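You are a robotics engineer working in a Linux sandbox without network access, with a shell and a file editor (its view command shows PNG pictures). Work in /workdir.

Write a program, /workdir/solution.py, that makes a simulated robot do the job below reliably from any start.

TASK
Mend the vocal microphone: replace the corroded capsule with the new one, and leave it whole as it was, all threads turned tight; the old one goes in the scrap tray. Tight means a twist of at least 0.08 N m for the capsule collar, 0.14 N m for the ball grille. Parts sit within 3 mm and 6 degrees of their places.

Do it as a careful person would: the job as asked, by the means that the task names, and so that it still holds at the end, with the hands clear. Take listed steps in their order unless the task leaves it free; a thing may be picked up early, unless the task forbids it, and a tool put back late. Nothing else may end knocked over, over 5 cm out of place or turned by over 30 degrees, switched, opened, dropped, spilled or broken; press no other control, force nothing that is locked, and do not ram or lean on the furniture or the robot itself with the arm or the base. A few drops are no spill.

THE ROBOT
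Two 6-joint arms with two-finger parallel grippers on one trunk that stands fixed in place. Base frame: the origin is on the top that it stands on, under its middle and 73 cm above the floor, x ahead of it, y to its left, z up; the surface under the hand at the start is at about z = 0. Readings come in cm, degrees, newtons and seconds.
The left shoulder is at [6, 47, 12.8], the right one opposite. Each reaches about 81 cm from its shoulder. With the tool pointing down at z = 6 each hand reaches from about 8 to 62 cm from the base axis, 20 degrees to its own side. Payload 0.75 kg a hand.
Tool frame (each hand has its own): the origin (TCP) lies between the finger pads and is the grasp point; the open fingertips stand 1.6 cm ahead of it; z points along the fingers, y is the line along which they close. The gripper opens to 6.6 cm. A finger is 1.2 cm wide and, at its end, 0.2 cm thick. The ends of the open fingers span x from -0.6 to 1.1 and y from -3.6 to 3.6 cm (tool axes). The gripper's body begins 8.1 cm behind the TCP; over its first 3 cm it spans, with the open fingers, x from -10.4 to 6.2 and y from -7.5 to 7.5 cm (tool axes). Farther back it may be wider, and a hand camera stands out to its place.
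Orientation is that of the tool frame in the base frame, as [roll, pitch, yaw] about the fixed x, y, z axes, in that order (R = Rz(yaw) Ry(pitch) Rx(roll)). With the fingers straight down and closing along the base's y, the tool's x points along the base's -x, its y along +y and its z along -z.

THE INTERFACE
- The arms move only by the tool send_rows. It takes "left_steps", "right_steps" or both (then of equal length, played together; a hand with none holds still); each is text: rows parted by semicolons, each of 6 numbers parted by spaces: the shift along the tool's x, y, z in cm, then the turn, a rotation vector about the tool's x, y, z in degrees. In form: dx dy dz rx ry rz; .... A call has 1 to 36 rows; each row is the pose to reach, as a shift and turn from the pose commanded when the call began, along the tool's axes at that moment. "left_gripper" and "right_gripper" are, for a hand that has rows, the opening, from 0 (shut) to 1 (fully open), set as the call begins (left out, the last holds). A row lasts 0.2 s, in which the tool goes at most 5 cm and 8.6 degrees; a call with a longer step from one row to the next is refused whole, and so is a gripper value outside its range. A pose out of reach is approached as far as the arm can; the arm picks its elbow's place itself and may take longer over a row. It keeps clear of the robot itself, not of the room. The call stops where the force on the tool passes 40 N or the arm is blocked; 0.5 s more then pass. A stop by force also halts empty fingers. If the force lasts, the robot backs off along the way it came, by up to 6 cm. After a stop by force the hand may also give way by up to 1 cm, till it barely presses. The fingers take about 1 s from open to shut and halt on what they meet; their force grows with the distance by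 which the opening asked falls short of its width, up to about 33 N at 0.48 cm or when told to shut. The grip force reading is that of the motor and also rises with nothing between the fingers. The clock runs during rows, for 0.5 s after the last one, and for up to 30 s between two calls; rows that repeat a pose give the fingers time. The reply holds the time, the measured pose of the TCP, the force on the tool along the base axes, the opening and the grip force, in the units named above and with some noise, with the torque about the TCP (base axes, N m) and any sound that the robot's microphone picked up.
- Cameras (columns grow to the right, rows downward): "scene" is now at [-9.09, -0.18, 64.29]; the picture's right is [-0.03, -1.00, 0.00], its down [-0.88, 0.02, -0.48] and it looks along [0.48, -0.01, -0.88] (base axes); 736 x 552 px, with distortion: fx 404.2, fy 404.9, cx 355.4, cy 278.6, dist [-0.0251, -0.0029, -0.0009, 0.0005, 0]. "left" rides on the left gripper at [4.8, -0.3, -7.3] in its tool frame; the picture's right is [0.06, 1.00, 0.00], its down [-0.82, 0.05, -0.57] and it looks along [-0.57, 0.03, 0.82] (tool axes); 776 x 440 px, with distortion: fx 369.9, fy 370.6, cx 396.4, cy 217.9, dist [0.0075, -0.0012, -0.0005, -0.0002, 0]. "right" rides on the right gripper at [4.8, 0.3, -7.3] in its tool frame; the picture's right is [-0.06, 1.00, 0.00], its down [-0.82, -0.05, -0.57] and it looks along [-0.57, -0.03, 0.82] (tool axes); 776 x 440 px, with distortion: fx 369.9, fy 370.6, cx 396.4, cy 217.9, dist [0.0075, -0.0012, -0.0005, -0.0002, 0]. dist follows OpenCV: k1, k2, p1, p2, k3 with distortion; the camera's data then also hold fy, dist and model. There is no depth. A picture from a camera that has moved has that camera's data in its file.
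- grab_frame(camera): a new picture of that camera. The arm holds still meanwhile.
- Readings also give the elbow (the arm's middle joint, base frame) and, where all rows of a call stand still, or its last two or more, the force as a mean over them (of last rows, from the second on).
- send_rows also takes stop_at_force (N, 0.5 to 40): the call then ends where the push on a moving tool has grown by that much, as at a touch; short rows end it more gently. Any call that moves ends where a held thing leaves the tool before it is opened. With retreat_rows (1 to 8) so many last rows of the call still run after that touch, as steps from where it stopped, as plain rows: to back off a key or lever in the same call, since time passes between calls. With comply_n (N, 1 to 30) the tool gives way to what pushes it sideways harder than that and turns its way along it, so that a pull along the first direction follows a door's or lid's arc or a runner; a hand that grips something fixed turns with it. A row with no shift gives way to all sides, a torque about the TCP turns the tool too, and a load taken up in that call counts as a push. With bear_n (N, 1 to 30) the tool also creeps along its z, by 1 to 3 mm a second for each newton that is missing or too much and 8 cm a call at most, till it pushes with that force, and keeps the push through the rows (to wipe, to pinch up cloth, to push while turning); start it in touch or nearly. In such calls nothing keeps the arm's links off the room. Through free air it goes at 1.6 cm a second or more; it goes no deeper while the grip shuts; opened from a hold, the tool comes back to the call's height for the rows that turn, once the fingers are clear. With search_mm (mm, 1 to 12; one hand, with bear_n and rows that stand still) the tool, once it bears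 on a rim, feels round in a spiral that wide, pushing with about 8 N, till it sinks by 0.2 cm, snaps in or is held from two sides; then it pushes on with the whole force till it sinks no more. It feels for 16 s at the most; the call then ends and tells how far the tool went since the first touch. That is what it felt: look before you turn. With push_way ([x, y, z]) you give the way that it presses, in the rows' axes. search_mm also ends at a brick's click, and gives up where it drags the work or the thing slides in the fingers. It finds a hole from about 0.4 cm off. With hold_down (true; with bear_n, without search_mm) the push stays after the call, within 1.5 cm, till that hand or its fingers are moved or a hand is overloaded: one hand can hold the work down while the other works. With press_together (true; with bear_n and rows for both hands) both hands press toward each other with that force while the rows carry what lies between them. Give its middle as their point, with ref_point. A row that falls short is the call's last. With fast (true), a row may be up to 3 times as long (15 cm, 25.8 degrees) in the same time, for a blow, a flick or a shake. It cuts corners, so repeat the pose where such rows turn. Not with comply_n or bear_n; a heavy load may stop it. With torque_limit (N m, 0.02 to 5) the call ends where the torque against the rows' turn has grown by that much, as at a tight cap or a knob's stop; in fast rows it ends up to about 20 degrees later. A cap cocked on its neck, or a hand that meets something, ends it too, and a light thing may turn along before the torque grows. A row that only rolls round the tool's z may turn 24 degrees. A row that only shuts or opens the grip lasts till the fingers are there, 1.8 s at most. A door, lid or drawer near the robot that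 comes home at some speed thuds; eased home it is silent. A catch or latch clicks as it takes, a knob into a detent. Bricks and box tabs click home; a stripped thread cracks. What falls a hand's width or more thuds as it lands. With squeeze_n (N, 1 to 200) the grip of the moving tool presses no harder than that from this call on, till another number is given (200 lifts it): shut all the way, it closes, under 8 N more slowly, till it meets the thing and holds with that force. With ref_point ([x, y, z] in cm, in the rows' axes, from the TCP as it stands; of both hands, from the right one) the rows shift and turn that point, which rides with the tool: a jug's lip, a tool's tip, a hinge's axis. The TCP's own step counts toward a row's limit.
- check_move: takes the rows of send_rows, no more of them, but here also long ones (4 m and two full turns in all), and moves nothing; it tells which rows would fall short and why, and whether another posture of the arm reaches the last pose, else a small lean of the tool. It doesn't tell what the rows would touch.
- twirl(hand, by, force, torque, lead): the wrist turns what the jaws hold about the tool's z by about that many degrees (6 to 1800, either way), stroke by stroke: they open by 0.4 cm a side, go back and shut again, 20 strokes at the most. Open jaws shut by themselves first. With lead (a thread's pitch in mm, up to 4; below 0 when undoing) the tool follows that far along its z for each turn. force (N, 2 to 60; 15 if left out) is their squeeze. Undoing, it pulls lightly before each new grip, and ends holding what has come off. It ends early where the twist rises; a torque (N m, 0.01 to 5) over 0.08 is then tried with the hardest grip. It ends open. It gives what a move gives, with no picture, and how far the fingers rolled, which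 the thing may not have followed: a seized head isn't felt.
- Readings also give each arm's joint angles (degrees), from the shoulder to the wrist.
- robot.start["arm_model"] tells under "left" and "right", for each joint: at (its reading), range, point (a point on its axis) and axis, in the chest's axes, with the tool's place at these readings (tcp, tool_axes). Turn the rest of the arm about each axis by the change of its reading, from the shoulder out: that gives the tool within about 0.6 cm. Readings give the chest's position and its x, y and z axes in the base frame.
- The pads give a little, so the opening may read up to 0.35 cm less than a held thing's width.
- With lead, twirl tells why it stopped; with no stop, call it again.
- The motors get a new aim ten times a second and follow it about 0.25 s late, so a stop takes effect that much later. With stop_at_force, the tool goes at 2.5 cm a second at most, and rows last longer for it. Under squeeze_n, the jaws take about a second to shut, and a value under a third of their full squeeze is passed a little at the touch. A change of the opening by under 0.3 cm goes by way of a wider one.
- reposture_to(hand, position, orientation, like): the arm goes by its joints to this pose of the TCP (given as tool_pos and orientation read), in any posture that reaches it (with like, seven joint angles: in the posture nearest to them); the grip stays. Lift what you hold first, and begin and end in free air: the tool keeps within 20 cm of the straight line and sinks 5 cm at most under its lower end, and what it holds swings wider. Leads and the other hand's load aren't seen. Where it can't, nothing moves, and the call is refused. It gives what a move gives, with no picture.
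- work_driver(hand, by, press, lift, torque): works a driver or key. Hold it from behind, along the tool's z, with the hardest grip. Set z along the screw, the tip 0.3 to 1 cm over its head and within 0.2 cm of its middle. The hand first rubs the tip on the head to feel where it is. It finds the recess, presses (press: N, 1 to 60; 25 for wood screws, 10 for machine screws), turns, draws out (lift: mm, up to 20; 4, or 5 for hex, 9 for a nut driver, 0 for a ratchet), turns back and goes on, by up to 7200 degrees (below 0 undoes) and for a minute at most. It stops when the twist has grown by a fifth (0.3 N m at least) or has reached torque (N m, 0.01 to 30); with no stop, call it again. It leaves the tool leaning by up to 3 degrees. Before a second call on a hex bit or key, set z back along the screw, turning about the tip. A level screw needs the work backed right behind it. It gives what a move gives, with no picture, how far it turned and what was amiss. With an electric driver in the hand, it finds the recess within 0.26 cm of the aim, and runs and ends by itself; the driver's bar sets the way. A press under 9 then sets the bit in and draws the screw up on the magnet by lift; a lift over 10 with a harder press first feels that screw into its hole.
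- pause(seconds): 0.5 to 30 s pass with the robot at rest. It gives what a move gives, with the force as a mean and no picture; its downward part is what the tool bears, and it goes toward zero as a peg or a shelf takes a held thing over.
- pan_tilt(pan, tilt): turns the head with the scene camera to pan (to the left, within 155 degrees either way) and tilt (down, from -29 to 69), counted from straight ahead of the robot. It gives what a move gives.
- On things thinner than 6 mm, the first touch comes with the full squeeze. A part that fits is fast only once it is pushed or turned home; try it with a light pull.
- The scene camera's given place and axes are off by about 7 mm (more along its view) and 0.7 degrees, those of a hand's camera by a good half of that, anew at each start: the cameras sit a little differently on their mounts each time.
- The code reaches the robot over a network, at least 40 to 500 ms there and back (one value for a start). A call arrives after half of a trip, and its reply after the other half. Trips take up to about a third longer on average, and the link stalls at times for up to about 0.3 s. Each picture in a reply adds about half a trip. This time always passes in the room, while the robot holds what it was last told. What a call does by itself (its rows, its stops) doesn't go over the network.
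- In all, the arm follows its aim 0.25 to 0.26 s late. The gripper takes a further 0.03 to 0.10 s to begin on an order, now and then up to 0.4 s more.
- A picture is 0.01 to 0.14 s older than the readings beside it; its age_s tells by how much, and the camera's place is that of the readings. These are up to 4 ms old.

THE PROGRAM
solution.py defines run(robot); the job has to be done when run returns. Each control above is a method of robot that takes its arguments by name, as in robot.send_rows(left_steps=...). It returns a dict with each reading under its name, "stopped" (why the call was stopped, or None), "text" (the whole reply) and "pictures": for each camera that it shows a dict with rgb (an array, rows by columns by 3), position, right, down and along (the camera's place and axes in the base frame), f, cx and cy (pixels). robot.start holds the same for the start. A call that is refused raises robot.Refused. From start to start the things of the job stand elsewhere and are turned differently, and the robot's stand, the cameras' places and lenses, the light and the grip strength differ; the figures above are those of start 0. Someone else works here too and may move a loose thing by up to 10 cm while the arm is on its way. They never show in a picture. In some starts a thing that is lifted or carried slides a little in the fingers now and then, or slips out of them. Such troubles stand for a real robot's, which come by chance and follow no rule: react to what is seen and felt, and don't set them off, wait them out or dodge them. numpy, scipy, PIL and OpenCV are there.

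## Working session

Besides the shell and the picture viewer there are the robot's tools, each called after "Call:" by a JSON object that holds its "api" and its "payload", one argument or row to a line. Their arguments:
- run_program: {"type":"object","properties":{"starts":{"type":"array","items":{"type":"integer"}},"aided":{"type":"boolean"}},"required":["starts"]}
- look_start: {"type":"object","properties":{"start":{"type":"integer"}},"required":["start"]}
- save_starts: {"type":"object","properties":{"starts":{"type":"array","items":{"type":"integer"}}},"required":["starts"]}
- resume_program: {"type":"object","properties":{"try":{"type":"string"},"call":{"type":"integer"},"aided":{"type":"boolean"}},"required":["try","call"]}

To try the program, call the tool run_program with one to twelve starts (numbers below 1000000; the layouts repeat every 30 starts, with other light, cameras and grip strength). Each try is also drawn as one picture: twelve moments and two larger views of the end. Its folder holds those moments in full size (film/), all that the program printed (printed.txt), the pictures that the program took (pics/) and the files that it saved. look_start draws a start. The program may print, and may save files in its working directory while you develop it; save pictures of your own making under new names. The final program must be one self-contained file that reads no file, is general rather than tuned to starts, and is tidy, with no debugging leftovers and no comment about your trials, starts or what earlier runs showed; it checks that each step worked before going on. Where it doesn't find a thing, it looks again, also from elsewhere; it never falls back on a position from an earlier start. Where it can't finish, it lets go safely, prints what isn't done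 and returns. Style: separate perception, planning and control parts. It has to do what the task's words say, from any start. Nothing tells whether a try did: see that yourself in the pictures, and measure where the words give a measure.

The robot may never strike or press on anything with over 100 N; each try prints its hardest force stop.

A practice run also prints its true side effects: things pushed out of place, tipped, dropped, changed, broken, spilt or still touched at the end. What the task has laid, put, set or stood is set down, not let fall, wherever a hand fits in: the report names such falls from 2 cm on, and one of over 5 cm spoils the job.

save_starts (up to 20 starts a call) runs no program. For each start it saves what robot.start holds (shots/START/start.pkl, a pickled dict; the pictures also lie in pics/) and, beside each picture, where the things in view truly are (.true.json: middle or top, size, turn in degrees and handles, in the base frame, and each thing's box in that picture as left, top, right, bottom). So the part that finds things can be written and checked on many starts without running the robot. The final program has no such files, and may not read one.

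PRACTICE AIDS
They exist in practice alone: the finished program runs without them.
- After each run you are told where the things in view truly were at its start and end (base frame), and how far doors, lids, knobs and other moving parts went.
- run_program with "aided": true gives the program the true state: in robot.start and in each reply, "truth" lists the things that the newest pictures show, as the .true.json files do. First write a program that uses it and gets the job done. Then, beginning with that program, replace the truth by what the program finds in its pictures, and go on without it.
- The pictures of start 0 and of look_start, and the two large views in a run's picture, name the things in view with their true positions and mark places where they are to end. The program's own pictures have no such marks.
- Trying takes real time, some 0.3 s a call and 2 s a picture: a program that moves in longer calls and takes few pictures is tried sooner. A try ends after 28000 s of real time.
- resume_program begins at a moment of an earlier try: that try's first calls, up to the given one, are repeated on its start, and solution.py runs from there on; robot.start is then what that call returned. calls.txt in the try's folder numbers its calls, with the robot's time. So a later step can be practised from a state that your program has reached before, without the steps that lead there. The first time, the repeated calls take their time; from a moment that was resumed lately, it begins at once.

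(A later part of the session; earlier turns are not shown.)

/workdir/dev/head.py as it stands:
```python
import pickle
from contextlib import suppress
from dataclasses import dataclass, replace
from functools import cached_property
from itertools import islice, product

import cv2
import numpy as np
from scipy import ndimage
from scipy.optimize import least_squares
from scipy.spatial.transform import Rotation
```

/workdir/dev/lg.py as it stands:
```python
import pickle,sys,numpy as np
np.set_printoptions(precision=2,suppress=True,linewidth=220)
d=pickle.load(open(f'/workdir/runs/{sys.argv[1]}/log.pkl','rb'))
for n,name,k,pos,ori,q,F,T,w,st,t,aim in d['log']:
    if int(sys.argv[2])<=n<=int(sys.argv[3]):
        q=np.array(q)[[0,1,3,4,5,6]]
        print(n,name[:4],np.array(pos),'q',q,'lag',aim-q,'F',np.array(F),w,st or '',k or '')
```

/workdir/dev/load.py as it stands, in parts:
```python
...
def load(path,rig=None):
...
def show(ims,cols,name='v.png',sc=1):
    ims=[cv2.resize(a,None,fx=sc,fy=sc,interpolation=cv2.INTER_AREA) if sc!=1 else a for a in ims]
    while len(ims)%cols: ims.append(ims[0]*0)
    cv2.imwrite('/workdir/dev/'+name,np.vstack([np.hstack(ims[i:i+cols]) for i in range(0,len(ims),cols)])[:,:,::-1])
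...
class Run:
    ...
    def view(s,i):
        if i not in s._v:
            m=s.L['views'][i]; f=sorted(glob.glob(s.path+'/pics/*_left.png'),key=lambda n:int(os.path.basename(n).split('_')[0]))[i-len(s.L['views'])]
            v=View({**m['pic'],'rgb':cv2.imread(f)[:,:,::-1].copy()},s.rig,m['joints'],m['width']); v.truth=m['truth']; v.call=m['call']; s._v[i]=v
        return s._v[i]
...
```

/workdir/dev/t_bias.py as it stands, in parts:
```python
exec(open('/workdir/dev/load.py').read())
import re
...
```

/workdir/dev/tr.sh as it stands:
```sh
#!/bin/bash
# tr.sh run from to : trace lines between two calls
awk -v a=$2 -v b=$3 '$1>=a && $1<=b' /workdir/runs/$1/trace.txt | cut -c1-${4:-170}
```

Call:
{"api": "run_program", "payload": {
  "starts": [2,4,6,7],
  "aided": true
}}

```text
start 2: the program ran to its end; ended at 2902 s after 1455 calls; force stops 0; side effects: none; picture: runs/032_start2/film.png
truly, at the start (base frame, cm): new capsule middle [27.3, 12.2, 2.0], turned 9.0 degrees; ball grille middle [19.8, 0.0, 15.1], turned -90.0 degrees; scrap tray top [17.7, -14.0, 0.4], turned -90.0 degrees; extra long block middle [40.8, -35.5, 5.3], turned -91.0 degrees; diffuser leaflet middle [56.7, -52.0, 13.3], turned -90.0 degrees; microphone leaflet middle [41.1, -2.4, 13.3], turned -91.0 degrees; capsule stand middle [16.8, 13.0, 1.3], turned -90.0 degrees; short block middle [32.8, -35.5, 1.5], turned -91.0 degrees; diffuser frame middle [27.3, -52.0, 1.6], turned -90.0 degrees; long block middle [24.8, -35.5, 4.0], turned -83.0 degrees; extra long block middle [32.8, -27.5, 5.3], turned -85.0 degrees; short block middle [40.8, -27.5, 1.5], turned -94.0 degrees; long block middle [24.8, -27.5, 4.0], turned -94.0 degrees; medium block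 middle [24.8, -68.5, 2.8], turned -99.0 degrees; short block middle [16.8, -35.5, 1.5], turned -83.0 degrees; scrap tray middle [17.7, -14.0, 1.4], turned -90.0 degrees
truly, at the end (base frame, cm): pop filter middle [19.7, 0.0, 15.9], turned 147.0 degrees; capsule collar middle [19.8, 0.0, 13.8], turned 60.0 degrees; ball grille middle [24.8, 18.5, 2.9], turned -141.0 degrees; corroded capsule middle [17.0, -11.6, 1.4], turned 18.0 degrees; scrap tray top [17.8, -14.1, 0.4], turned -90.0 degrees; capsule stand middle [16.8, 13.0, 1.3], turned -90.0 degrees; extra long block middle [40.8, -35.5, 5.3], turned -91.0 degrees; diffuser leaflet middle [56.7, -52.0, 13.3], turned -90.0 degrees; short block middle [32.8, -35.5, 1.5], turned -91.0 degrees; diffuser frame middle [27.3, -52.0, 1.6], turned -90.0 degrees; long block middle [24.8, -35.5, 4.0], turned -83.0 degrees; extra long block middle [32.8, -27.5, 5.3], turned -85.0 degrees; short block middle [40.8, -27.5, 1.5], turned -94.0 degrees; long block middle [24.8, -27.5, 4.0], turned -94.0 degrees; medium block middle [24.8, -68.5, 2.8], turned -99.0 degrees; short block middle [16.8, -35.5, 1.5], turned -83.0 degrees
truly, parts that move: desk lamp switch slides from 0 (shut) to 2 (open) mm: -0 at the start, -0 to -0 on the way, -0 at the end
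118 PLAN [('corroded', 'raised', 0), ('filter', 'over', 1), ('new', 'mid', 1), ('new', 'raised', 1), ('grille', 'raised', 1)]
301 DROP ('corroded', 'raised', 0) [20.35 -0.48 19.04]
301 Setback: dropped on purpose
387 DROP ('new', 'raised', 1) [27.39 11.78  7.19]
387 Setback: dropped on purpose
428 DROP ('new', 'mid', 1) [24.9   5.78 17.9 ]
428 Setback: dropped on purpose
653 DROP ('filter', 'over', 1) [20.61 -0.1  21.01]
653 Setback: dropped on purpose
842 DROP ('grille', 'raised', 1) [24.24 19.39  7.31]
842 Setback: dropped on purpose
902 Setback: the ball grille isn't where it was
988 Setback: the ball grille wasn't found
1043 Setback: the ball grille wasn't found
1104 Setback: the ball grille wasn't found
1169 Setback: the ball grille wasn't found
1225 Setback: the ball grille wasn't found
1280 Setback: the ball grille wasn't found
1306 Setback: the arm fell short
1310 Setback: the arm fell short
1338 Setback: the arm fell short
1342 Setback: the arm fell short
1410 Setback: the arm fell short
1413 Setback: the arm fell short
1416 Setback: the arm fell short
1419 Setback: the arm fell short
1422 Setback: the arm fell short
1425 Setback: the arm fell short
1428 Setback: the arm fell short
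1431 Setback: the arm fell short
1434 Setback: the arm fell short
1437 Setback: the arm fell short
1440 Setback: the arm fell short
1443 Setback: the arm fell short
1446 Setback: the arm fell short
1449 Setback: the arm fell short
1455 Not done: the ball grille isn't fitted
1455 END real 2765s cpu 548s ['new', 'collar', 'filter'] True

start 4: the program ran to its end; ended at 1409 s after 686 calls; force stops 0; side effects: none; picture: runs/032_start4/film.png
truly, at the start (base frame, cm): new capsule middle [3.8, 15.9, 2.0], turned -147.0 degrees; ball grille middle [14.8, 5.0, 15.1], turned -90.0 degrees; scrap tray top [12.2, -13.0, 0.4], turned -98.0 degrees; diffuser leaflet middle [51.7, -47.0, 13.3], turned -90.0 degrees; microphone leaflet middle [37.4, 8.4, 13.3], turned -89.0 degrees; extra long block middle [35.8, -30.5, 5.3], turned -91.0 degrees; capsule stand middle [11.8, 18.0, 1.3], turned -90.0 degrees; diffuser frame middle [22.3, -47.0, 1.6], turned -90.0 degrees; short block middle [27.8, -30.5, 1.5], turned -91.0 degrees; long block middle [19.8, -30.5, 4.0], turned -83.0 degrees; extra long block middle [27.8, -22.5, 5.3], turned -85.0 degrees; medium block middle [19.8, -63.5, 2.8], turned -99.0 degrees; short block middle [35.8, -22.5, 1.5], turned -94.0 degrees; long block middle [19.8, -22.5, 4.0], turned -94.0 degrees; short block middle [11.8, -30.5, 1.5], turned -83.0 degrees
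truly, at the end (base frame, cm): pop filter middle [7.9, 17.7, 1.5], turned -84.0 degrees; new capsule middle [14.8, 5.0, 14.5], turned -71.0 degrees; capsule collar middle [8.3, 21.5, 1.4], turned 135.0 degrees; ball grille middle [20.1, 22.8, 2.9], turned -49.0 degrees; corroded capsule middle [11.9, -10.3, 1.4], turned 168.0 degrees; scrap tray top [12.2, -13.0, 0.4], turned -98.0 degrees; diffuser leaflet middle [51.7, -47.0, 13.3], turned -90.0 degrees; capsule stand middle [11.8, 18.0, 1.3], turned -90.0 degrees; microphone leaflet middle [37.4, 8.4, 13.3], turned -89.0 degrees; extra long block middle [35.8, -30.5, 5.3], turned -91.0 degrees; diffuser frame middle [22.3, -47.0, 1.6], turned -90.0 degrees; short block middle [27.8, -30.5, 1.5], turned -91.0 degrees; long block middle [19.8, -30.5, 4.0], turned -83.0 degrees; extra long block middle [27.8, -22.5, 5.3], turned -85.0 degrees; medium block middle [19.8, -63.5, 2.8], turned -99.0 degrees; short block middle [35.8, -22.5, 1.5], turned -94.0 degrees
109 PLAN [('new', 'raised', 1), ('grille', 'raised', 0), ('collar', 'mid', 0), ('filter', 'mid', 0), ('filter', 'over', 1)]
111 DROP ('grille', 'raised', 0) [14.9   5.39 22.61]
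111 Setback: dropped on purpose
217 DROP ('filter', 'mid', 0) [ 7.46 17.9  16.  ]
217 Setback: dropped on purpose
299 DROP ('collar', 'mid', 0) [ 4.6  18.07 19.81]
299 Setback: dropped on purpose
392 DROP ('new', 'raised', 1) [ 3.49 15.44  7.34]
392 Setback: dropped on purpose
507 Setback: the capsule collar can't be reached
514 Setback: the capsule collar can't be reached
521 Setback: the capsule collar can't be reached
528 Setback: the capsule collar can't be reached
535 Setback: the capsule collar can't be reached
542 Setback: the capsule collar can't be reached
549 Setback: the capsule collar can't be reached
556 Setback: the capsule collar can't be reached
563 Setback: the capsule collar can't be reached
570 Setback: the capsule collar can't be reached
577 Setback: the capsule collar can't be reached
584 Setback: the capsule collar can't be reached
591 Setback: the capsule collar can't be reached
598 Setback: the capsule collar can't be reached
605 Setback: the capsule collar can't be reached
612 Setback: the capsule collar can't be reached
619 Setback: the capsule collar can't be reached
626 Setback: the capsule collar can't be reached
633 Setback: the capsule collar can't be reached
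640 Setback: the capsule collar can't be reached
647 Setback: the capsule collar can't be reached
654 Setback: the capsule collar can't be reached
661 Setback: the capsule collar can't be reached
668 Setback: the capsule collar can't be reached
675 Setback: the capsule collar can't be reached
682 Setback: the capsule collar can't be reached
686 Not done: the capsule collar isn't fitted; the pop filter isn't fitted; the ball grille isn't fitted
686 END real 965s cpu 148s ['new'] True

start 6: the program ran to its end; ended at 931 s after 647 calls; force stops 0; side effects: none; picture: runs/032_start6/film.png
truly, at the start (base frame, cm): new capsule middle [19.1, 19.0, 2.0], turned 78.0 degrees; ball grille middle [14.8, 5.0, 15.1], turned -90.0 degrees; scrap tray top [10.4, -12.3, 0.4], turned -72.0 degrees; diffuser leaflet middle [51.7, -47.0, 13.3], turned -90.0 degrees; extra long block middle [35.8, -30.5, 5.3], turned -91.0 degrees; diffuser frame middle [22.3, -47.0, 1.6], turned -90.0 degrees; short block middle [27.8, -30.5, 1.5], turned -91.0 degrees; microphone leaflet middle [46.7, 9.6, 13.3], turned -76.0 degrees; long block middle [19.8, -30.5, 4.0], turned -83.0 degrees; extra long block middle [27.8, -22.5, 5.3], turned -85.0 degrees; medium block middle [19.8, -63.5, 2.8], turned -99.0 degrees; short block middle [35.8, -22.5, 1.5], turned -94.0 degrees; long block middle [19.8, -22.5, 4.0], turned -94.0 degrees; capsule stand middle [11.8, 18.0, 1.3], turned -90.0 degrees; short block middle [11.8, -30.5, 1.5], turned -83.0 degrees
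truly, at the end (base frame, cm): pop filter middle [15.3, 13.5, 1.4], turned -76.0 degrees; new capsule middle [40.1, -9.6, 1.0], turned 4.0 degrees; capsule collar middle [1.2, 18.8, 0.7], turned -32.0 degrees; ball grille middle [26.9, 10.0, 2.9], turned 14.0 degrees; corroded capsule middle [12.8, -9.1, 1.4], turned 11.0 degrees; scrap tray top [10.5, -12.3, 0.4], turned -72.0 degrees; diffuser leaflet middle [51.7, -47.0, 13.3], turned -90.0 degrees; capsule stand middle [11.8, 18.0, 1.3], turned -90.0 degrees; extra long block middle [35.8, -30.5, 5.3], turned -91.0 degrees; diffuser frame middle [22.3, -47.0, 1.6], turned -90.0 degrees; short block middle [27.8, -30.5, 1.5], turned -91.0 degrees; microphone leaflet middle [46.7, 9.6, 13.3], turned -76.0 degrees; long block middle [19.8, -30.5, 4.0], turned -83.0 degrees; extra long block middle [27.8, -22.5, 5.3], turned -85.0 degrees; medium block middle [19.8, -63.5, 2.8], turned -99.0 degrees; short block middle [35.8, -22.5, 1.5], turned -94.0 degrees
103 PLAN [('corroded', 'raised', 0), ('filter', 'mid', 0), ('collar', 'mid', 1), ('filter', 'raised', 0), ('new', 'over', 1)]
155 DROP ('filter', 'raised', 0) [16.29  5.19 20.4 ]
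155 Setback: dropped on purpose
193 DROP ('filter', 'mid', 0) [18.07 16.61 18.16]
193 Setback: dropped on purpose
321 DROP ('corroded', 'raised', 0) [16.09  5.33 19.16]
321 Setback: dropped on purpose
420 DROP ('new', 'over', 1) [16.11  5.56 19.16]
420 Setback: dropped on purpose
468 Setback: the new capsule can't be reached
475 Setback: the new capsule can't be reached
482 Setback: the new capsule can't be reached
489 Setback: the new capsule can't be reached
496 Setback: the new capsule can't be reached
503 Setback: the new capsule can't be reached
510 Setback: the new capsule can't be reached
517 Setback: the new capsule can't be reached
524 Setback: the new capsule can't be reached
531 Setback: the new capsule can't be reached
538 Setback: the new capsule can't be reached
545 Setback: the new capsule can't be reached
552 Setback: the new capsule can't be reached
559 Setback: the new capsule can't be reached
566 Setback: the new capsule can't be reached
573 Setback: the new capsule can't be reached
580 Setback: the new capsule can't be reached
587 Setback: the new capsule can't be reached
594 Setback: the new capsule can't be reached
601 Setback: the new capsule can't be reached
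608 Setback: the new capsule can't be reached
615 Setback: the new capsule can't be reached
622 Setback: the new capsule can't be reached
629 Setback: the new capsule can't be reached
636 Setback: the new capsule can't be reached
643 Setback: the new capsule can't be reached
647 Not done: the new capsule isn't fitted; the capsule collar isn't fitted; the pop filter isn't fitted; the ball grille isn't fitted
647 END real 797s cpu 180s [] True

start 7: the program ran to its end; ended at 1492 s after 910 calls; force stops 0; side effects: none; picture: runs/032_start7/film.png
truly, at the start (base frame, cm): new capsule middle [12.6, 16.5, 2.0], turned 77.0 degrees; ball grille middle [19.8, 0.0, 15.1], turned -90.0 degrees; scrap tray top [24.0, -10.9, 0.4], turned -54.0 degrees; extra long block middle [40.8, -35.5, 5.3], turned -91.0 degrees; diffuser leaflet middle [56.7, -52.0, 13.3], turned -90.0 degrees; short block middle [32.8, -35.5, 1.5], turned -91.0 degrees; diffuser frame middle [27.3, -52.0, 1.6], turned -90.0 degrees; long block middle [24.8, -35.5, 4.0], turned -83.0 degrees; extra long block middle [32.8, -27.5, 5.3], turned -85.0 degrees; microphone leaflet middle [49.1, 1.5, 13.3], turned -92.0 degrees; capsule stand middle [16.8, 13.0, 1.3], turned -90.0 degrees; short block middle [40.8, -27.5, 1.5], turned -94.0 degrees; long block middle [24.8, -27.5, 4.0], turned -94.0 degrees; short block middle [16.8, -35.5, 1.5], turned -83.0 degrees; medium block middle [16.8, -27.5, 2.8], turned -88.0 degrees; scrap tray middle [24.0, -10.9, 1.4], turned -54.0 degrees
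truly, at the end (base frame, cm): pop filter middle [24.4, 5.1, 1.4], turned 94.0 degrees; new capsule middle [19.8, 0.0, 14.5], turned 158.0 degrees; capsule collar middle [35.4, -6.5, 0.7], turned -114.0 degrees; ball grille middle [30.5, 15.2, 2.9], turned 18.0 degrees; corroded capsule middle [23.4, -7.9, 1.4], turned 159.0 degrees; scrap tray top [24.0, -11.0, 0.4], turned -54.0 degrees; capsule stand middle [16.7, 13.2, 1.3], turned -89.0 degrees; extra long block middle [40.8, -35.5, 5.3], turned -91.0 degrees; diffuser leaflet middle [56.7, -52.0, 13.3], turned -90.0 degrees; short block middle [32.8, -35.5, 1.5], turned -91.0 degrees; diffuser frame middle [27.3, -52.0, 1.6], turned -90.0 degrees; long block middle [24.8, -35.5, 4.0], turned -83.0 degrees; extra long block middle [32.8, -27.5, 5.3], turned -85.0 degrees; short block middle [40.8, -27.5, 1.5], turned -94.0 degrees; long block middle [24.8, -27.5, 4.0], turned -94.0 degrees; short block middle [16.8, -35.5, 1.5], turned -83.0 degrees
110 PLAN [('corroded', 'raised', 0), ('collar', 'raised', 1), ('collar', 'mid', 1), ('new', 'mid', 1), ('filter', 'mid', 0)]
158 DROP ('filter', 'mid', 0) [24.46 -2.26 18.92]
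158 Setback: dropped on purpose
286 DROP ('corroded', 'raised', 0) [18.57 -0.99 18.99]
286 Setback: dropped on purpose
384 DROP ('new', 'mid', 1) [14.24  8.36 18.57]
384 Setback: dropped on purpose
407 Setback: the fingers met something beside the new capsule
433 Setback: the fingers met something beside the new capsule
458 Setback: the fingers met something beside the new capsule
483 Setback: the fingers met something beside the new capsule
508 Setback: the fingers met something beside the new capsule
603 DROP ('collar', 'raised', 1) [30.57 -3.44  6.71]
603 Setback: dropped on purpose
644 DROP ('collar', 'mid', 1) [25.19  0.19 20.1 ]
644 Setback: dropped on purpose
656 Setback: the capsule collar can't be reached
663 Setback: the capsule collar can't be reached
671 Setback: the capsule collar can't be reached
679 Setback: the capsule collar can't be reached
688 Setback: the capsule collar can't be reached
697 Setback: the capsule collar can't be reached
721 Setback: the capsule collar can't be reached
729 Setback: the capsule collar can't be reached
737 Setback: the capsule collar can't be reached
766 Setback: the capsule collar can't be reached
773 Setback: the capsule collar can't be reached
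787 Setback: the capsule collar can't be reached
801 Setback: the capsule collar can't be reached
815 Setback: the capsule collar can't be reached
829 Setback: the capsule collar can't be reached
843 Setback: the capsule collar can't be reached
857 Setback: the capsule collar can't be reached
871 Setback: the capsule collar can't be reached
885 Setback: the capsule collar can't be reached
899 Setback: the capsule collar can't be reached
910 Not done: the capsule collar isn't fitted; the pop filter isn't fitted; the ball grille isn't fitted
910 END real 1056s cpu 166s ['new'] True
```

```bash
cd /workdir && dev/tr.sh 032_start2 838 1000 150 | grep -v "creep.*True" | head -50; python3 dev/lg.py 032_start2 1300 1313
```

```text
 842   !! DROP ('grille', 'raised', 1) [24.24 19.39  7.31]
 842 !! Setback: dropped on purpose
 842 recover
 852 find grille
 852  _inspect grille [24.24 19.38]
 856   find_resting grille [19.3  17.7   1.11]z[0.58 0.69 0.43] sup 0.37 err[-0.26 -0.78 -0.33] tilt 65/115 9.0s
 856 take grille
 856  pick grille [19.3  17.7   1.11]z[0.58 0.69 0.43]
 859   find_again grille [19.64 17.41  1.15]z[0.47 0.77 0.43] sup 0.68 err[-0.25 -0.82 -0.3 ] tilt 65/115 0.2s
 877   find_held grille [-1.42 -0.19  3.27]z[ 0.35  0.01 -0.94] sup 0.42 err[-0.82 -1.33  0.23] tilt 68/116 0.6s
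 877 park grille@[-0.54  0.    3.24]z[ 0.28  0.   -0.96]
 877  parking -> [25. 19.  0.]z[0. 0. 1.] 0.1s
 877  set_down [25. 19.  0.]z[0. 0. 1.]
 879   find_held grille [-0.74 -0.23  1.86]z[ 0.41  0.03 -0.91] sup 0.44 err[-0.   -0.61  0.38] tilt 7/179 0.8s
 900 take grille
 900  pick grille [25. 19.  0.]z[0. 0. 1.]
 902   find_again grille [25.56 17.58 -0.01]z[0. 0. 1.] sup 0.27 err[ 0.58 -1.14  0.02] tilt 0/160 0.3s
 902 !! Setback: the ball grille isn't where it was
 902 recover
 912 find grille
 912  _inspect grille [25. 19.]
 916   find_resting grille [25.06 18.6  -0.78]z[0. 0. 1.] sup 0.29 err[ 0.07 -0.12 -0.75] tilt 0/160 6.2s
 920   find_resting grille [31.28 14.87  2.07]z[ 0.85 -0.02  0.53] sup 0.27 err[ 8.78 -3.92  0.73] tilt 58/160 6.5s
 926  _inspect grille [34.5 16.5]
 930   find_resting grille [37.55 17.63  1.  ]z[-0.84 -0.37  0.39] sup 0.14 err[10.11 -2.18 -0.75] tilt 67/160 6.0s
 930  _inspect grille [4.  4.5]
 935   find_resting grille [2.15 0.98 9.03]z[ 0.  0. -1.] sup 0.24 err[-22.83 -17.74   3.2 ] tilt 180/160 6.2s
 935  _inspect grille [ 32.5 -17. ]
 935  sweep 0
 957  _inspect grille [3. 4.]
 957  _inspect grille [  5.  -35.5]
 957  _inspect grille [ 4.5 38. ]
 962   find_resting grille [ 3.41 35.66  2.09]z[0.05 0.89 0.45] sup 0.15 err[-21.42  19.56   0.5 ] tilt 64/160 5.8s
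 962  sweep 15
 984  _inspect grille [3.  4.5]
 984  _inspect grille [33.5 16. ]
 988   find_resting grille [31.45 15.67  1.49]z[ 0.88 -0.03  0.48] sup 0.21 err[ 9.04 -3.15 -0.  ] tilt 61/160 6.5s
 988  _inspect grille [ 15.5 -42. ]
 988 !! Setback: the ball grille wasn't found
 988 recover
 991 find grille
 991  sweep 0
1300 send [24.87 19.67 23.28] q [  60.5   -7.8   98.4   -8.5   85.8 -125.7] lag [ -0.5   20.77 -25.82   8.17  10.06  45.01] F [ 0.8 -3.9  2.5] 6.61  
1302 send [20.96 30.27 23.63] q [ 58.2 -18.8 109.4 -11.6 100.6 -54.5] lag [ -1.89   8.36  -6.41   3.35 -17.7  -74.81] F [ 2.1 -3.7  1.7] 6.61  
1304 send [16.93 28.14 23.43] q [ 66.3 -35.2 121.2  -7.   81.9  20.3] lag [-12.96  14.08  -7.78  -5.16  16.34 -78.62] F [ 1.1 -3.   3.3] 6.61  
1306 send [ 0.36 33.53 10.39] q [121.5 -30.1 143.2  -6.5  76.4 132.7] lag [ -61.33   -7.85  -18.14    1.11    3.75 -117.85] F [-0.4 -1.2  3.3] 6.61  
1307 paus [ 0.38 33.56 10.35] q [121.5 -30.1 143.3  -6.6  76.4 132.7] lag [-0.11  0.03 -0.1   0.05 -0.02 -0.09] F [-0.4 -1.2  1.6] 6.61  {'seconds': 1.5}
1308 send [ 0.38 33.58 10.34] q [121.5 -30.1 143.4  -6.6  76.3 132.7] lag [-0.11  0.03 -0.2   0.05  0.08 -0.09] F [-0.1 -0.5  1.8] 6.61  {'left_gripper': 1.0, 'squeeze_n': 200}
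1309 send [ 0.4  33.6  10.33] q [121.5 -30.1 143.4  -6.6  76.3 132.7] lag [-0.11  0.03 -0.2   0.05  0.08 -0.09] F [ 0.  -1.2  2.3] 6.61  {'left_gripper': 1.0, 'squeeze_n': 200}
1310 send [ 0.41 33.61 10.31] q [121.5 -30.1 143.4  -6.6  76.3 132.7] lag [-0.11  0.03 -0.2   0.05  0.08 -0.09] F [-1.5 -1.2  0.7] 6.61  
1311 paus [ 0.42 33.63 10.29] q [121.5 -30.1 143.5  -6.6  76.3 132.7] lag [-0.08  0.   -0.1   0.02  0.04 -0.13] F [ 0.  -1.1  0.8] 6.61  {'seconds': 1.5}
1312 send [ 0.42 33.63 10.28] q [121.5 -30.1 143.5  -6.6  76.3 132.7] lag [-0.08  0.   -0.1   0.02  0.04 -0.13] F [-0.3 -0.2  1.1] 6.61  {'left_gripper': 1.0, 'squeeze_n': 200}
1313 send [ 0.4  33.64 10.24] q [121.5 -30.1 143.5  -6.6  76.3 132.7] lag [-0.08  0.   -0.1   0.02  0.04 -0.13] F [-1.5 -2.2  1.4] 6.61  
```

View /workdir/runs/032_start2/film.png

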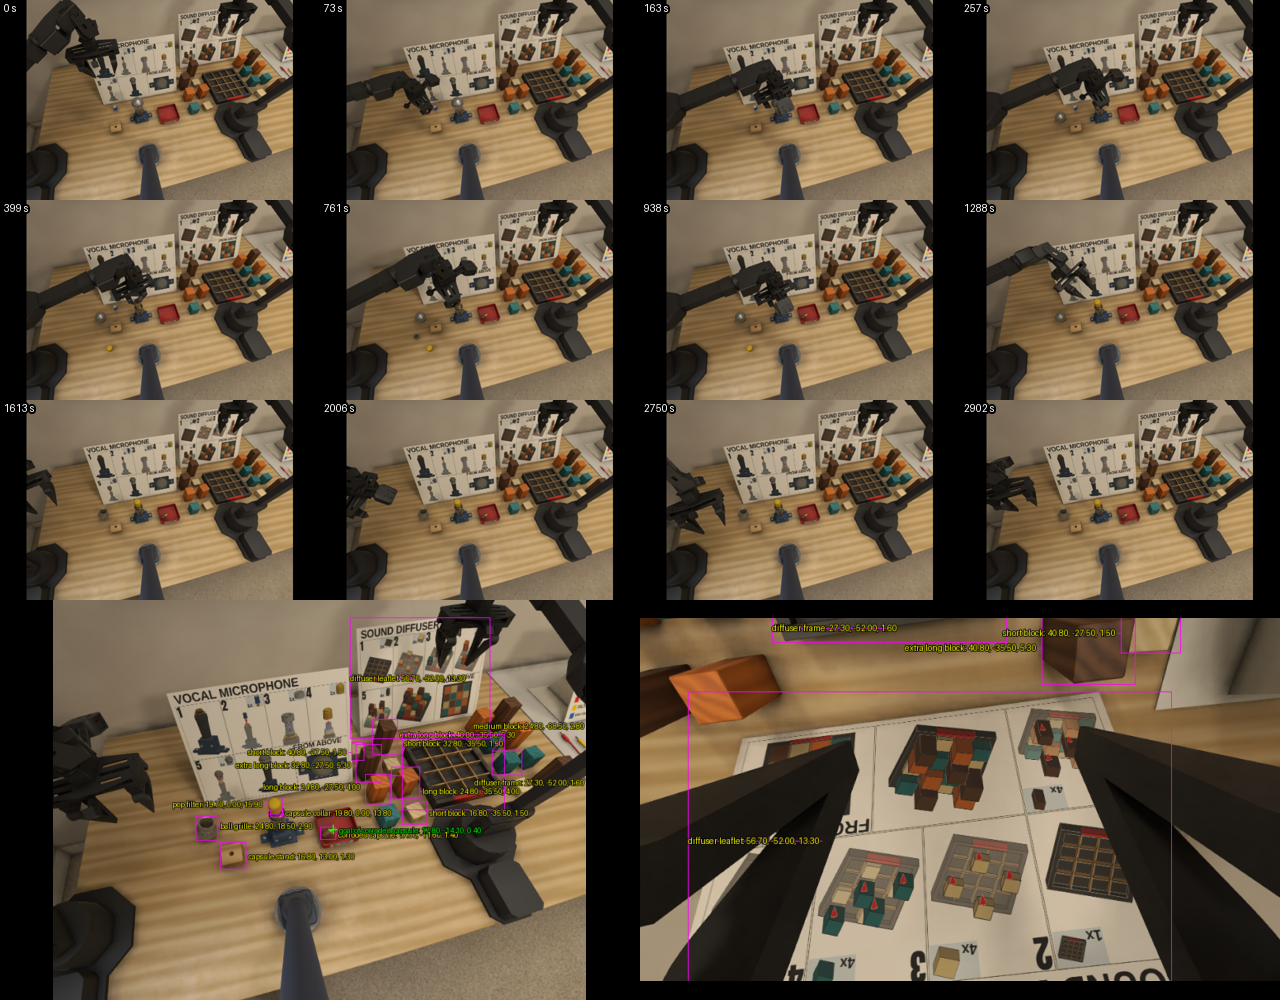

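```bash
cd /workdir && grep -E "^ *(1306|1310|1413)\b" runs/032_start2/calls.txt | cut -c1-700; python3 dev/lg.py 032_start2 1330 1345 | cut -c1-150;  python3 dev/lg.py 032_start2 1408 1414 | cut -c1-150; python3 dev/t1.py runs/032_start2 "grille" >/dev/null; cat dev/t1.py; cat src/c2_fit.py
```

```text
1306 2514.5 s send_rows
1310 2521.9 s send_rows
1413 2812.4 s send_rows
1330 send [ 1.66 33.2   9.64] q [ 100.7  -26.5  142.8    5.1   76.8 -157.6] lag [-1.76 -3.57  6.92  0.26 -3.91  0.73] F [ 0.1 -2.1  1.9] 6.61  
1332 send [-0.11 28.1  15.3 ] q [108.8 -19.1 125.3  -0.9  87.5 121.8] lag [ -11.98  -11.16   24.99    5.99  -15.21 -280.96] F [ 2.6  3.1 -2.2] 6.61  
1333 send [-0.59 27.3  16.4 ] q [110.4 -17.9 122.2  -2.   89.4 169.2] lag [ -3.97  -5.57  10.36   1.07  -5.91 -46.86] F [ 1.7  3.8 -3.3] 6.61  
1335 send [ 7.93 27.62 16.44] q [  82.3  -20.8  124.5    2.    89.6 -110.5] lag [ 25.73  -1.54   5.11  -3.93  -4.24 279.75] F [ 0.  -4.4  1.7] 6.61  
1336 send [ 9.46 28.23 16.42] q [  76.6  -21.7  125.2    2.8   89.6 -164.9] lag [-0.7  -3.54  7.02 -1.02 -4.07 50.54] F [ 0.7 -3.5  0.9] 6.61  
1338 send [-2.84 37.24 17.72] q [132.8 -42.8 135.1  -0.4  90.  110.3] lag [ -63.15   17.     -2.37    2.9    -4.44 -279.81] F [-2.3 -2.5  2.5] 6.61  
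1339 paus [-2.81 37.27 17.68] q [132.9 -42.8 135.2  -0.4  90.  110.3] lag [-0.19  0.04 -0.15  0.   -0.02 -0.11] F [-1.1 -2.6  1.5] 6.61  {'seconds': 1
1340 send [-2.8  37.28 17.67] q [132.9 -42.8 135.2  -0.5  90.  110.3] lag [-0.19  0.04 -0.15  0.1  -0.02 -0.11] F [-1.8 -1.7  2.4] 6.61  {'left_grippe
1341 send [-2.8  37.29 17.65] q [132.9 -42.9 135.2  -0.5  90.  110.3] lag [-0.19  0.14 -0.15  0.1  -0.02 -0.11] F [-0.8 -2.8  2. ] 6.61  {'left_grippe
1342 send [ 3.11 35.35 10.51] q [  97.6  -34.4  145.7    3.8   80.3 -134.1] lag [ 35.11  -8.36 -10.65  -4.2    9.68 244.29] F [ 0.  -0.5  2.6] 6.61  
1343 paus [ 3.11 35.38 10.48] q [  97.6  -34.4  145.7    3.8   80.2 -134.1] lag [ 0.06  0.03 -0.04 -0.01  0.03  0.04] F [-0.4 -0.4  2. ] 6.61  {'secon
1344 send [ 3.11 35.39 10.46] q [  97.6  -34.4  145.8    3.8   80.2 -134.1] lag [ 0.06  0.03 -0.14 -0.01  0.03  0.04] F [ 0.  -1.3  2.8] 6.61  {'left_
1345 send [ 3.1  35.37 10.45] q [  97.6  -34.4  145.8    3.8   80.2 -134.1] lag [ 0.06  0.03 -0.14 -0.01  0.03  0.04] F [-0.8 -0.4  2. ] 6.61  
1408 send [16.85 28.03 23.41] q [ 66.5 -34.9 121.1  -6.9  82.   20.6] lag [-15.63  12.7   -7.05  -4.8   15.36 -78.91] F [ 0.8 -3.1  1.7] 6.61  
1410 send [-0.19 33.9  10.32] q [122.1 -30.1 143.3  -5.1  76.4 133.6] lag [ -64.7    -9.09  -17.39    0.15    2.7  -119.07] F [ 0.2 -0.1  3. ] 6.61  
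1411 paus [-0.17 33.94 10.27] q [122.1 -30.1 143.4  -5.1  76.4 133.6] lag [ 0.03  0.01 -0.13 -0.04 -0.04  0.05] F [0.9 0.2 3. ] 6.61  {'seconds': 1.5}
1412 send [-0.16 33.92 10.26] q [122.1 -30.1 143.4  -5.1  76.4 133.6] lag [ 0.03  0.01 -0.13 -0.04 -0.04  0.05] F [ 0.3 -0.5  2.6] 6.61  {'left_grippe
1413 send [-0.15 33.95 10.23] q [122.2 -30.1 143.5  -5.1  76.3 133.6] lag [-0.11  0.11 -0.15 -0.06  0.02  0.03] F [-0.3 -0.4  1.6] 6.61  
1414 paus [-0.14 33.98 10.23] q [122.2 -30.1 143.5  -5.1  76.3 133.6] lag [-0.08  0.07 -0.06 -0.05 -0.03  0.06] F [-0.5 -0.6  2. ] 6.61  {'seconds': 1
import sys; sys.path.insert(0,'dev'); from load import *
R=Run(sys.argv[1]); ims=[]
for f in R.fits:
    if any(w in f['part'] for w in sys.argv[2].split(',')) and f['support']>.2:
      for i in f['views']:
        v=R.view(i); p=PARTS[f['part']]; d=np.linalg.norm(v.pose[:3,3]-f['pose'][:3,3]); size=int(370*(p.shape.height+1.5)/d)
        ims.append(cv2.resize(overlay(v,[(p.shape,f['pose'])],size,420/size,f"{f['call']} {f['kind']}"),(420,420)))
show(ims[:16],4)
# ======================================================================
# Perception: fitting shapes to edges
# ======================================================================

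class Outline:
    """The edges that a shape at a pose would show in a view, as points in the shape's frame."""

    def __init__(self, view, shape, pose, others=(), step=3.0):
        self.view = view
        eye = view.pose[:3, 3]
        local_eye = apply(inverse(pose), eye)
        distance = np.linalg.norm(local_eye - UP * shape.height * 0.7)
        points, ways = shape.edges(local_eye, step * distance / view.focal[0])
        world = apply(pose, points)
        pixels = view.project(world)
        between_fingers = np.abs(apply(inverse(view.tool), world)[:, 1]) < view.width / 2 + 0.1
        seen = (sample(view.clear, pixels) > 0.5) | (between_fingers & view.shows(pixels, 6))
        seen &= apply(inverse(view.pose), world)[:, 2] > 1
        for other, place in others:
            seen &= ~other.hides(apply(inverse(place), world), apply(inverse(place), eye))
        self.points, self.ways, self.pixels = points[seen], ways[seen], pixels[seen]
        along = unit(view.project(apply(pose, self.points + 0.01 * self.ways)) - self.pixels)
        self.normals = along[:, ::-1] * [1, -1]

    def scores(self, poses):
        """For many poses at once: how well the picture's edges run along the outline."""
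        local = inverse(self.view.pose) @ poses
        pixels, ahead = (self.view.pixels(points @ local[:, :3, :3].transpose(0, 2, 1) + local[:, None, :3, 3])
                         for points in (self.points, self.points + 0.01 * self.ways))
        along = unit(ahead - pixels)
        grain = sample(self.view.grain, pixels)
        return (grain[..., 0] * (along[..., 1] ** 2 - along[..., 0] ** 2)
                - grain[..., 1] * 2 * along[..., 0] * along[..., 1]).sum(1)

    def snap(self, window):
        """Moves each point's pixel to the best edge across it; tells the share that lay on an edge."""
        offsets = np.arange(-window - 0.5, window + 0.6, 0.5)
        normals = self.normals[:, None]
        xx, xy, yy = np.moveaxis(sample(self.view.slopes, self.pixels[:, None] + normals * offsets[:, None]), -1, 0)
        across = (xx - yy) * (normals[..., 0] ** 2 - normals[..., 1] ** 2) + 4 * xy * normals[..., 0] * normals[..., 1]
        strength = np.sqrt(np.maximum(across, 0))
        left, middle, right = strength[:, :-2], strength[:, 1:-1], strength[:, 2:]
        peaks = (middle > left) & (middle >= right) & (across[:, 1:-1] > 0.6 * (xx + yy)[:, 1:-1])
        merit = peaks * middle / (middle + 2) * np.exp(-(offsets[1:-1] / window) ** 2)
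        at = np.arange(len(merit)), merit.argmax(1)
        shift = offsets[1:-1][at[1]] + 0.25 * (right - left)[at] / np.maximum((2 * middle - left - right)[at], 1e-6)
        self.weights = peaks[at] * middle[at] ** 2 / (middle[at] ** 2 + 1)
        shift = np.where(self.weights > 0, shift, 0)
        self.targets = self.pixels + self.normals * shift[:, None]
        return self.weights * np.exp(-(shift / 1.3) ** 2)

    def misses(self, pose):
        return self.weights * ((self.view.project(apply(pose, self.points)) - self.targets) * self.normals).sum(1)


def robust(misses):
    return np.sign(misses) * np.sqrt(np.log1p(misses ** 2))


def search_pose(shape, pose, views, spread, others=(), count=3):
    """The few best poses within spread (shifts and turns in the shape's frame, about its middle)."""
    outlines = [Outline(view, shape, pose, others, step=6.0) for view in views]
    total = max(sum(len(outline.points) for outline in outlines), 1)
    chance = np.random.default_rng(0)
    steps, scale = chance.uniform(-1, 1, (2500, 6)), 0.15
    for _ in range(4):
        poses = stepped(shape, pose, steps * spread)
        scores = sum(outline.scores(poses) for outline in outlines if len(outline.points)) / total
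        order = np.argsort(0.05 * (steps ** 2).mean(1) - scores)
        best = steps[order[:40]]
        steps = np.r_[best, np.repeat(best, 25, axis=0) + chance.normal(0, scale, (1000, 6))]
        scale *= 0.55
    found = []
    for i in order[:40]:
        if all(np.abs(poses[i] - other).max() > 0.12 for other in found):
            found.append(poses[i])
    return found[:count]


def stepped(shape, pose, steps):
    """Poses that follow from steps of a shape about its middle."""
    steps = np.atleast_2d(steps)
    moves = np.tile(np.eye(4), (len(steps), 1, 1))
    moves[:, :3, :3] = Rotation.from_rotvec(steps[:, 3:], degrees=True).as_matrix()
    middle = UP * shape.height / 2
    moves[:, :3, 3] = steps[:, :3] + middle - moves[:, :3, :3] @ middle
    return pose @ moves


def refine_pose(shape, pose, views, spread, others=(), windows=(4, 3, 2, 1.5)):
    """The pose that fits the edges best, and the share of its outline that the pictures bear out."""
    free, steps = np.flatnonzero(spread), np.zeros(6)
    spread = np.array(spread, float)

    def placed(values):
        steps[free] = values * spread[free]
        return stepped(shape, pose, steps)[0]

    def residuals(values):
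        here = placed(values)
        return np.r_[robust(np.concatenate([outline.misses(here) for outline in outlines]) / 0.7), 4 * values]

    values = np.zeros(len(free))
    for window in (*windows, None):
        outlines = [Outline(view, shape, placed(values), others) for view in views]
        outlines = [outline for outline in outlines if len(outline.points) > 5]
        if not outlines:
            return pose, 0.0
        support = np.concatenate([outline.snap(window or 2) for outline in outlines])
        if window:
            values = least_squares(residuals, values, max_nfev=8).x
    return placed(values), float(support.sum() / max(len(support), 40))


def fit_pose(shape, pose, views, spread, others=()):
    """Searches widely, then refines; returns the best pose and its support."""
    seeds = search_pose(shape, pose, views, spread, others)
    return max((refine_pose(shape, seed, views, spread, others) for seed in seeds), key=lambda fit: fit[1])
```

```bash
cd /workdir && dev/tr.sh 032_start7 384 540 150 | grep -v "creep.*True" | cut -c1-140| head -40;  dev/tr.sh 032_start7 644 680 150 | grep -v "creep.*True"; cat > dev/t_v.py <<'E'
exec(open('/workdir/dev/load.py').read())
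ims=[]
for a in sys.argv[1:]:
    run,c=a.split(':'); R=Run('/workdir/runs/'+run); i=next(i for i,v in enumerate(R.L['views']) if v['call']>=int(c)); v=R.view(i); im=v.rgb.copy(); cv2.putText(im,f'{run} {v.call}',(4,20),0,.7,(0,255,255),2); ims.append(im)
show(ims,3,sc=.66)
E
python3 dev/t_v.py 032_start7:394 032_start7:654 032_start7:656 032_start6:466 032_start4:510 032_start2:914
```

```text
 384   !! DROP ('new', 'mid', 1) [14.24  8.36 18.57]
 384 !! Setback: dropped on purpose
 384 recover
 387 find new
 387  _inspect new [14.26  8.34]
 395   find_resting new [15.6   5.72  1.19]z[ 0.96  0.27 -0.05] sup 0.61 err[ 0.12 -0.09  0.09] tilt 93/95 3.3s
 395 take new
 395  pick new [15.6   5.72  1.19]z[ 0.96  0.27 -0.05]
 397   find_again new [15.61  5.69  1.07]z[ 0.96  0.27 -0.04] sup 0.59 err[ 0.14 -0.11 -0.01] tilt 93/95 0.2s
 407    creep 6.68->1.89 False err [0.26 0.04 0.32] F [ 1.7  3.8 16.1] n 8
 407 !! Setback: the fingers met something beside the new capsule
 407 recover
 418 find new
 418  _inspect new [19.29  6.69]
 422   find_resting new [15.6   5.71  1.18]z[ 0.96  0.26 -0.05] sup 0.57 err[ 0.12 -0.1   0.08] tilt 93/95 2.4s
 422 take new
 422  pick new [15.6   5.71  1.18]z[ 0.96  0.26 -0.05]
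 424   find_again new [15.62  5.64  1.06]z[ 0.96  0.28 -0.04] sup 0.55 err[ 0.14 -0.15 -0.02] tilt 92/95 0.2s
 433    creep 6.59->1.88 False err [0.24 0.01 0.39] F [2.  0.2 8.7] n 7
 433 !! Setback: the fingers met something beside the new capsule
 433 recover
 443 find new
 443  _inspect new [19.28  6.62]
 447   find_resting new [15.61  5.7   1.19]z[ 0.96  0.27 -0.05] sup 0.58 err[ 0.13 -0.11  0.08] tilt 93/95 2.9s
 447 take new
 447  pick new [15.61  5.7   1.19]z[ 0.96  0.27 -0.05]
 449   find_again new [15.61  5.7   1.16]z[ 0.96  0.27 -0.06] sup 0.67 err[ 0.13 -0.11  0.04] tilt 93/95 0.2s
 458    creep 6.90->2.07 False err [0.28 0.   0.47] F [ 1.2  2.2 11.6] n 7
 458 !! Setback: the fingers met something beside the new capsule
 458 recover
 468 find new
 468  _inspect new [18.41  6.41]
 472   find_resting new [15.58  5.71  1.16]z[ 0.96  0.27 -0.05] sup 0.64 err[ 0.11 -0.1   0.05] tilt 93/95 3.1s
 472 take new
 472  pick new [15.58  5.71  1.16]z[ 0.96  0.27 -0.05]
 474   find_again new [15.62  5.66  1.05]z[ 0.96  0.28 -0.06] sup 0.58 err[ 0.14 -0.13 -0.06] tilt 93/95 0.2s
 483    creep 6.51->1.83 False err [0.24 0.12 0.38] F [1.6 1.  7.6] n 7
 483 !! Setback: the fingers met something beside the new capsule
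 483 recover
 493 find new
 644   !! DROP ('collar', 'mid', 1) [25.19  0.19 20.1 ]
 644 !! Setback: dropped on purpose
 644 recover
 647 find collar
 647  _inspect collar [25.18  0.2 ]
 656   find_resting collar [18.74 -8.05  1.55]z[-0.57  0.82  0.06] sup 0.45  3.5s
 656 take collar
 656  pick collar [18.74 -8.05  1.55]z[-0.57  0.82  0.06]
 656 !! Setback: the capsule collar can't be reached
 656 recover
 659 find collar
 659  _inspect collar [18.31 -7.43]
 663   find_resting collar [21.08 -6.8   2.07]z[-0.57  0.82  0.09] sup 0.40 err[-13.06   1.09   1.43] tilt 85/180 3.4s
 663 take collar
 663  pick collar [21.08 -6.8   2.07]z[-0.57  0.82  0.09]
 663 !! Setback: the capsule collar can't be reached
 663 recover
 666 find collar
 666  _inspect collar [20.65 -6.19]
 671   find_resting collar [19.22 -7.81  1.57]z[-0.56  0.8   0.22] sup 0.42 err[-14.91   0.07   1.01] tilt 77/180 4.5s
 671 take collar
 671  pick collar [19.22 -7.81  1.57]z[-0.56  0.8   0.22]
 671 !! Setback: the capsule collar can't be reached
 671 recover
 674 find collar
 674  _inspect collar [18.8  -7.21]
 679   find_resting collar [19.05 -7.8   1.75]z[-0.57  0.81  0.12] sup 0.44 err[-15.09   0.08   1.13] tilt 83/180 2.4s
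 679 take collar
 679  pick collar [19.05 -7.8   1.75]z[-0.57  0.81  0.12]
 679 !! Setback: the capsule collar can't be reached
 679 recover
```

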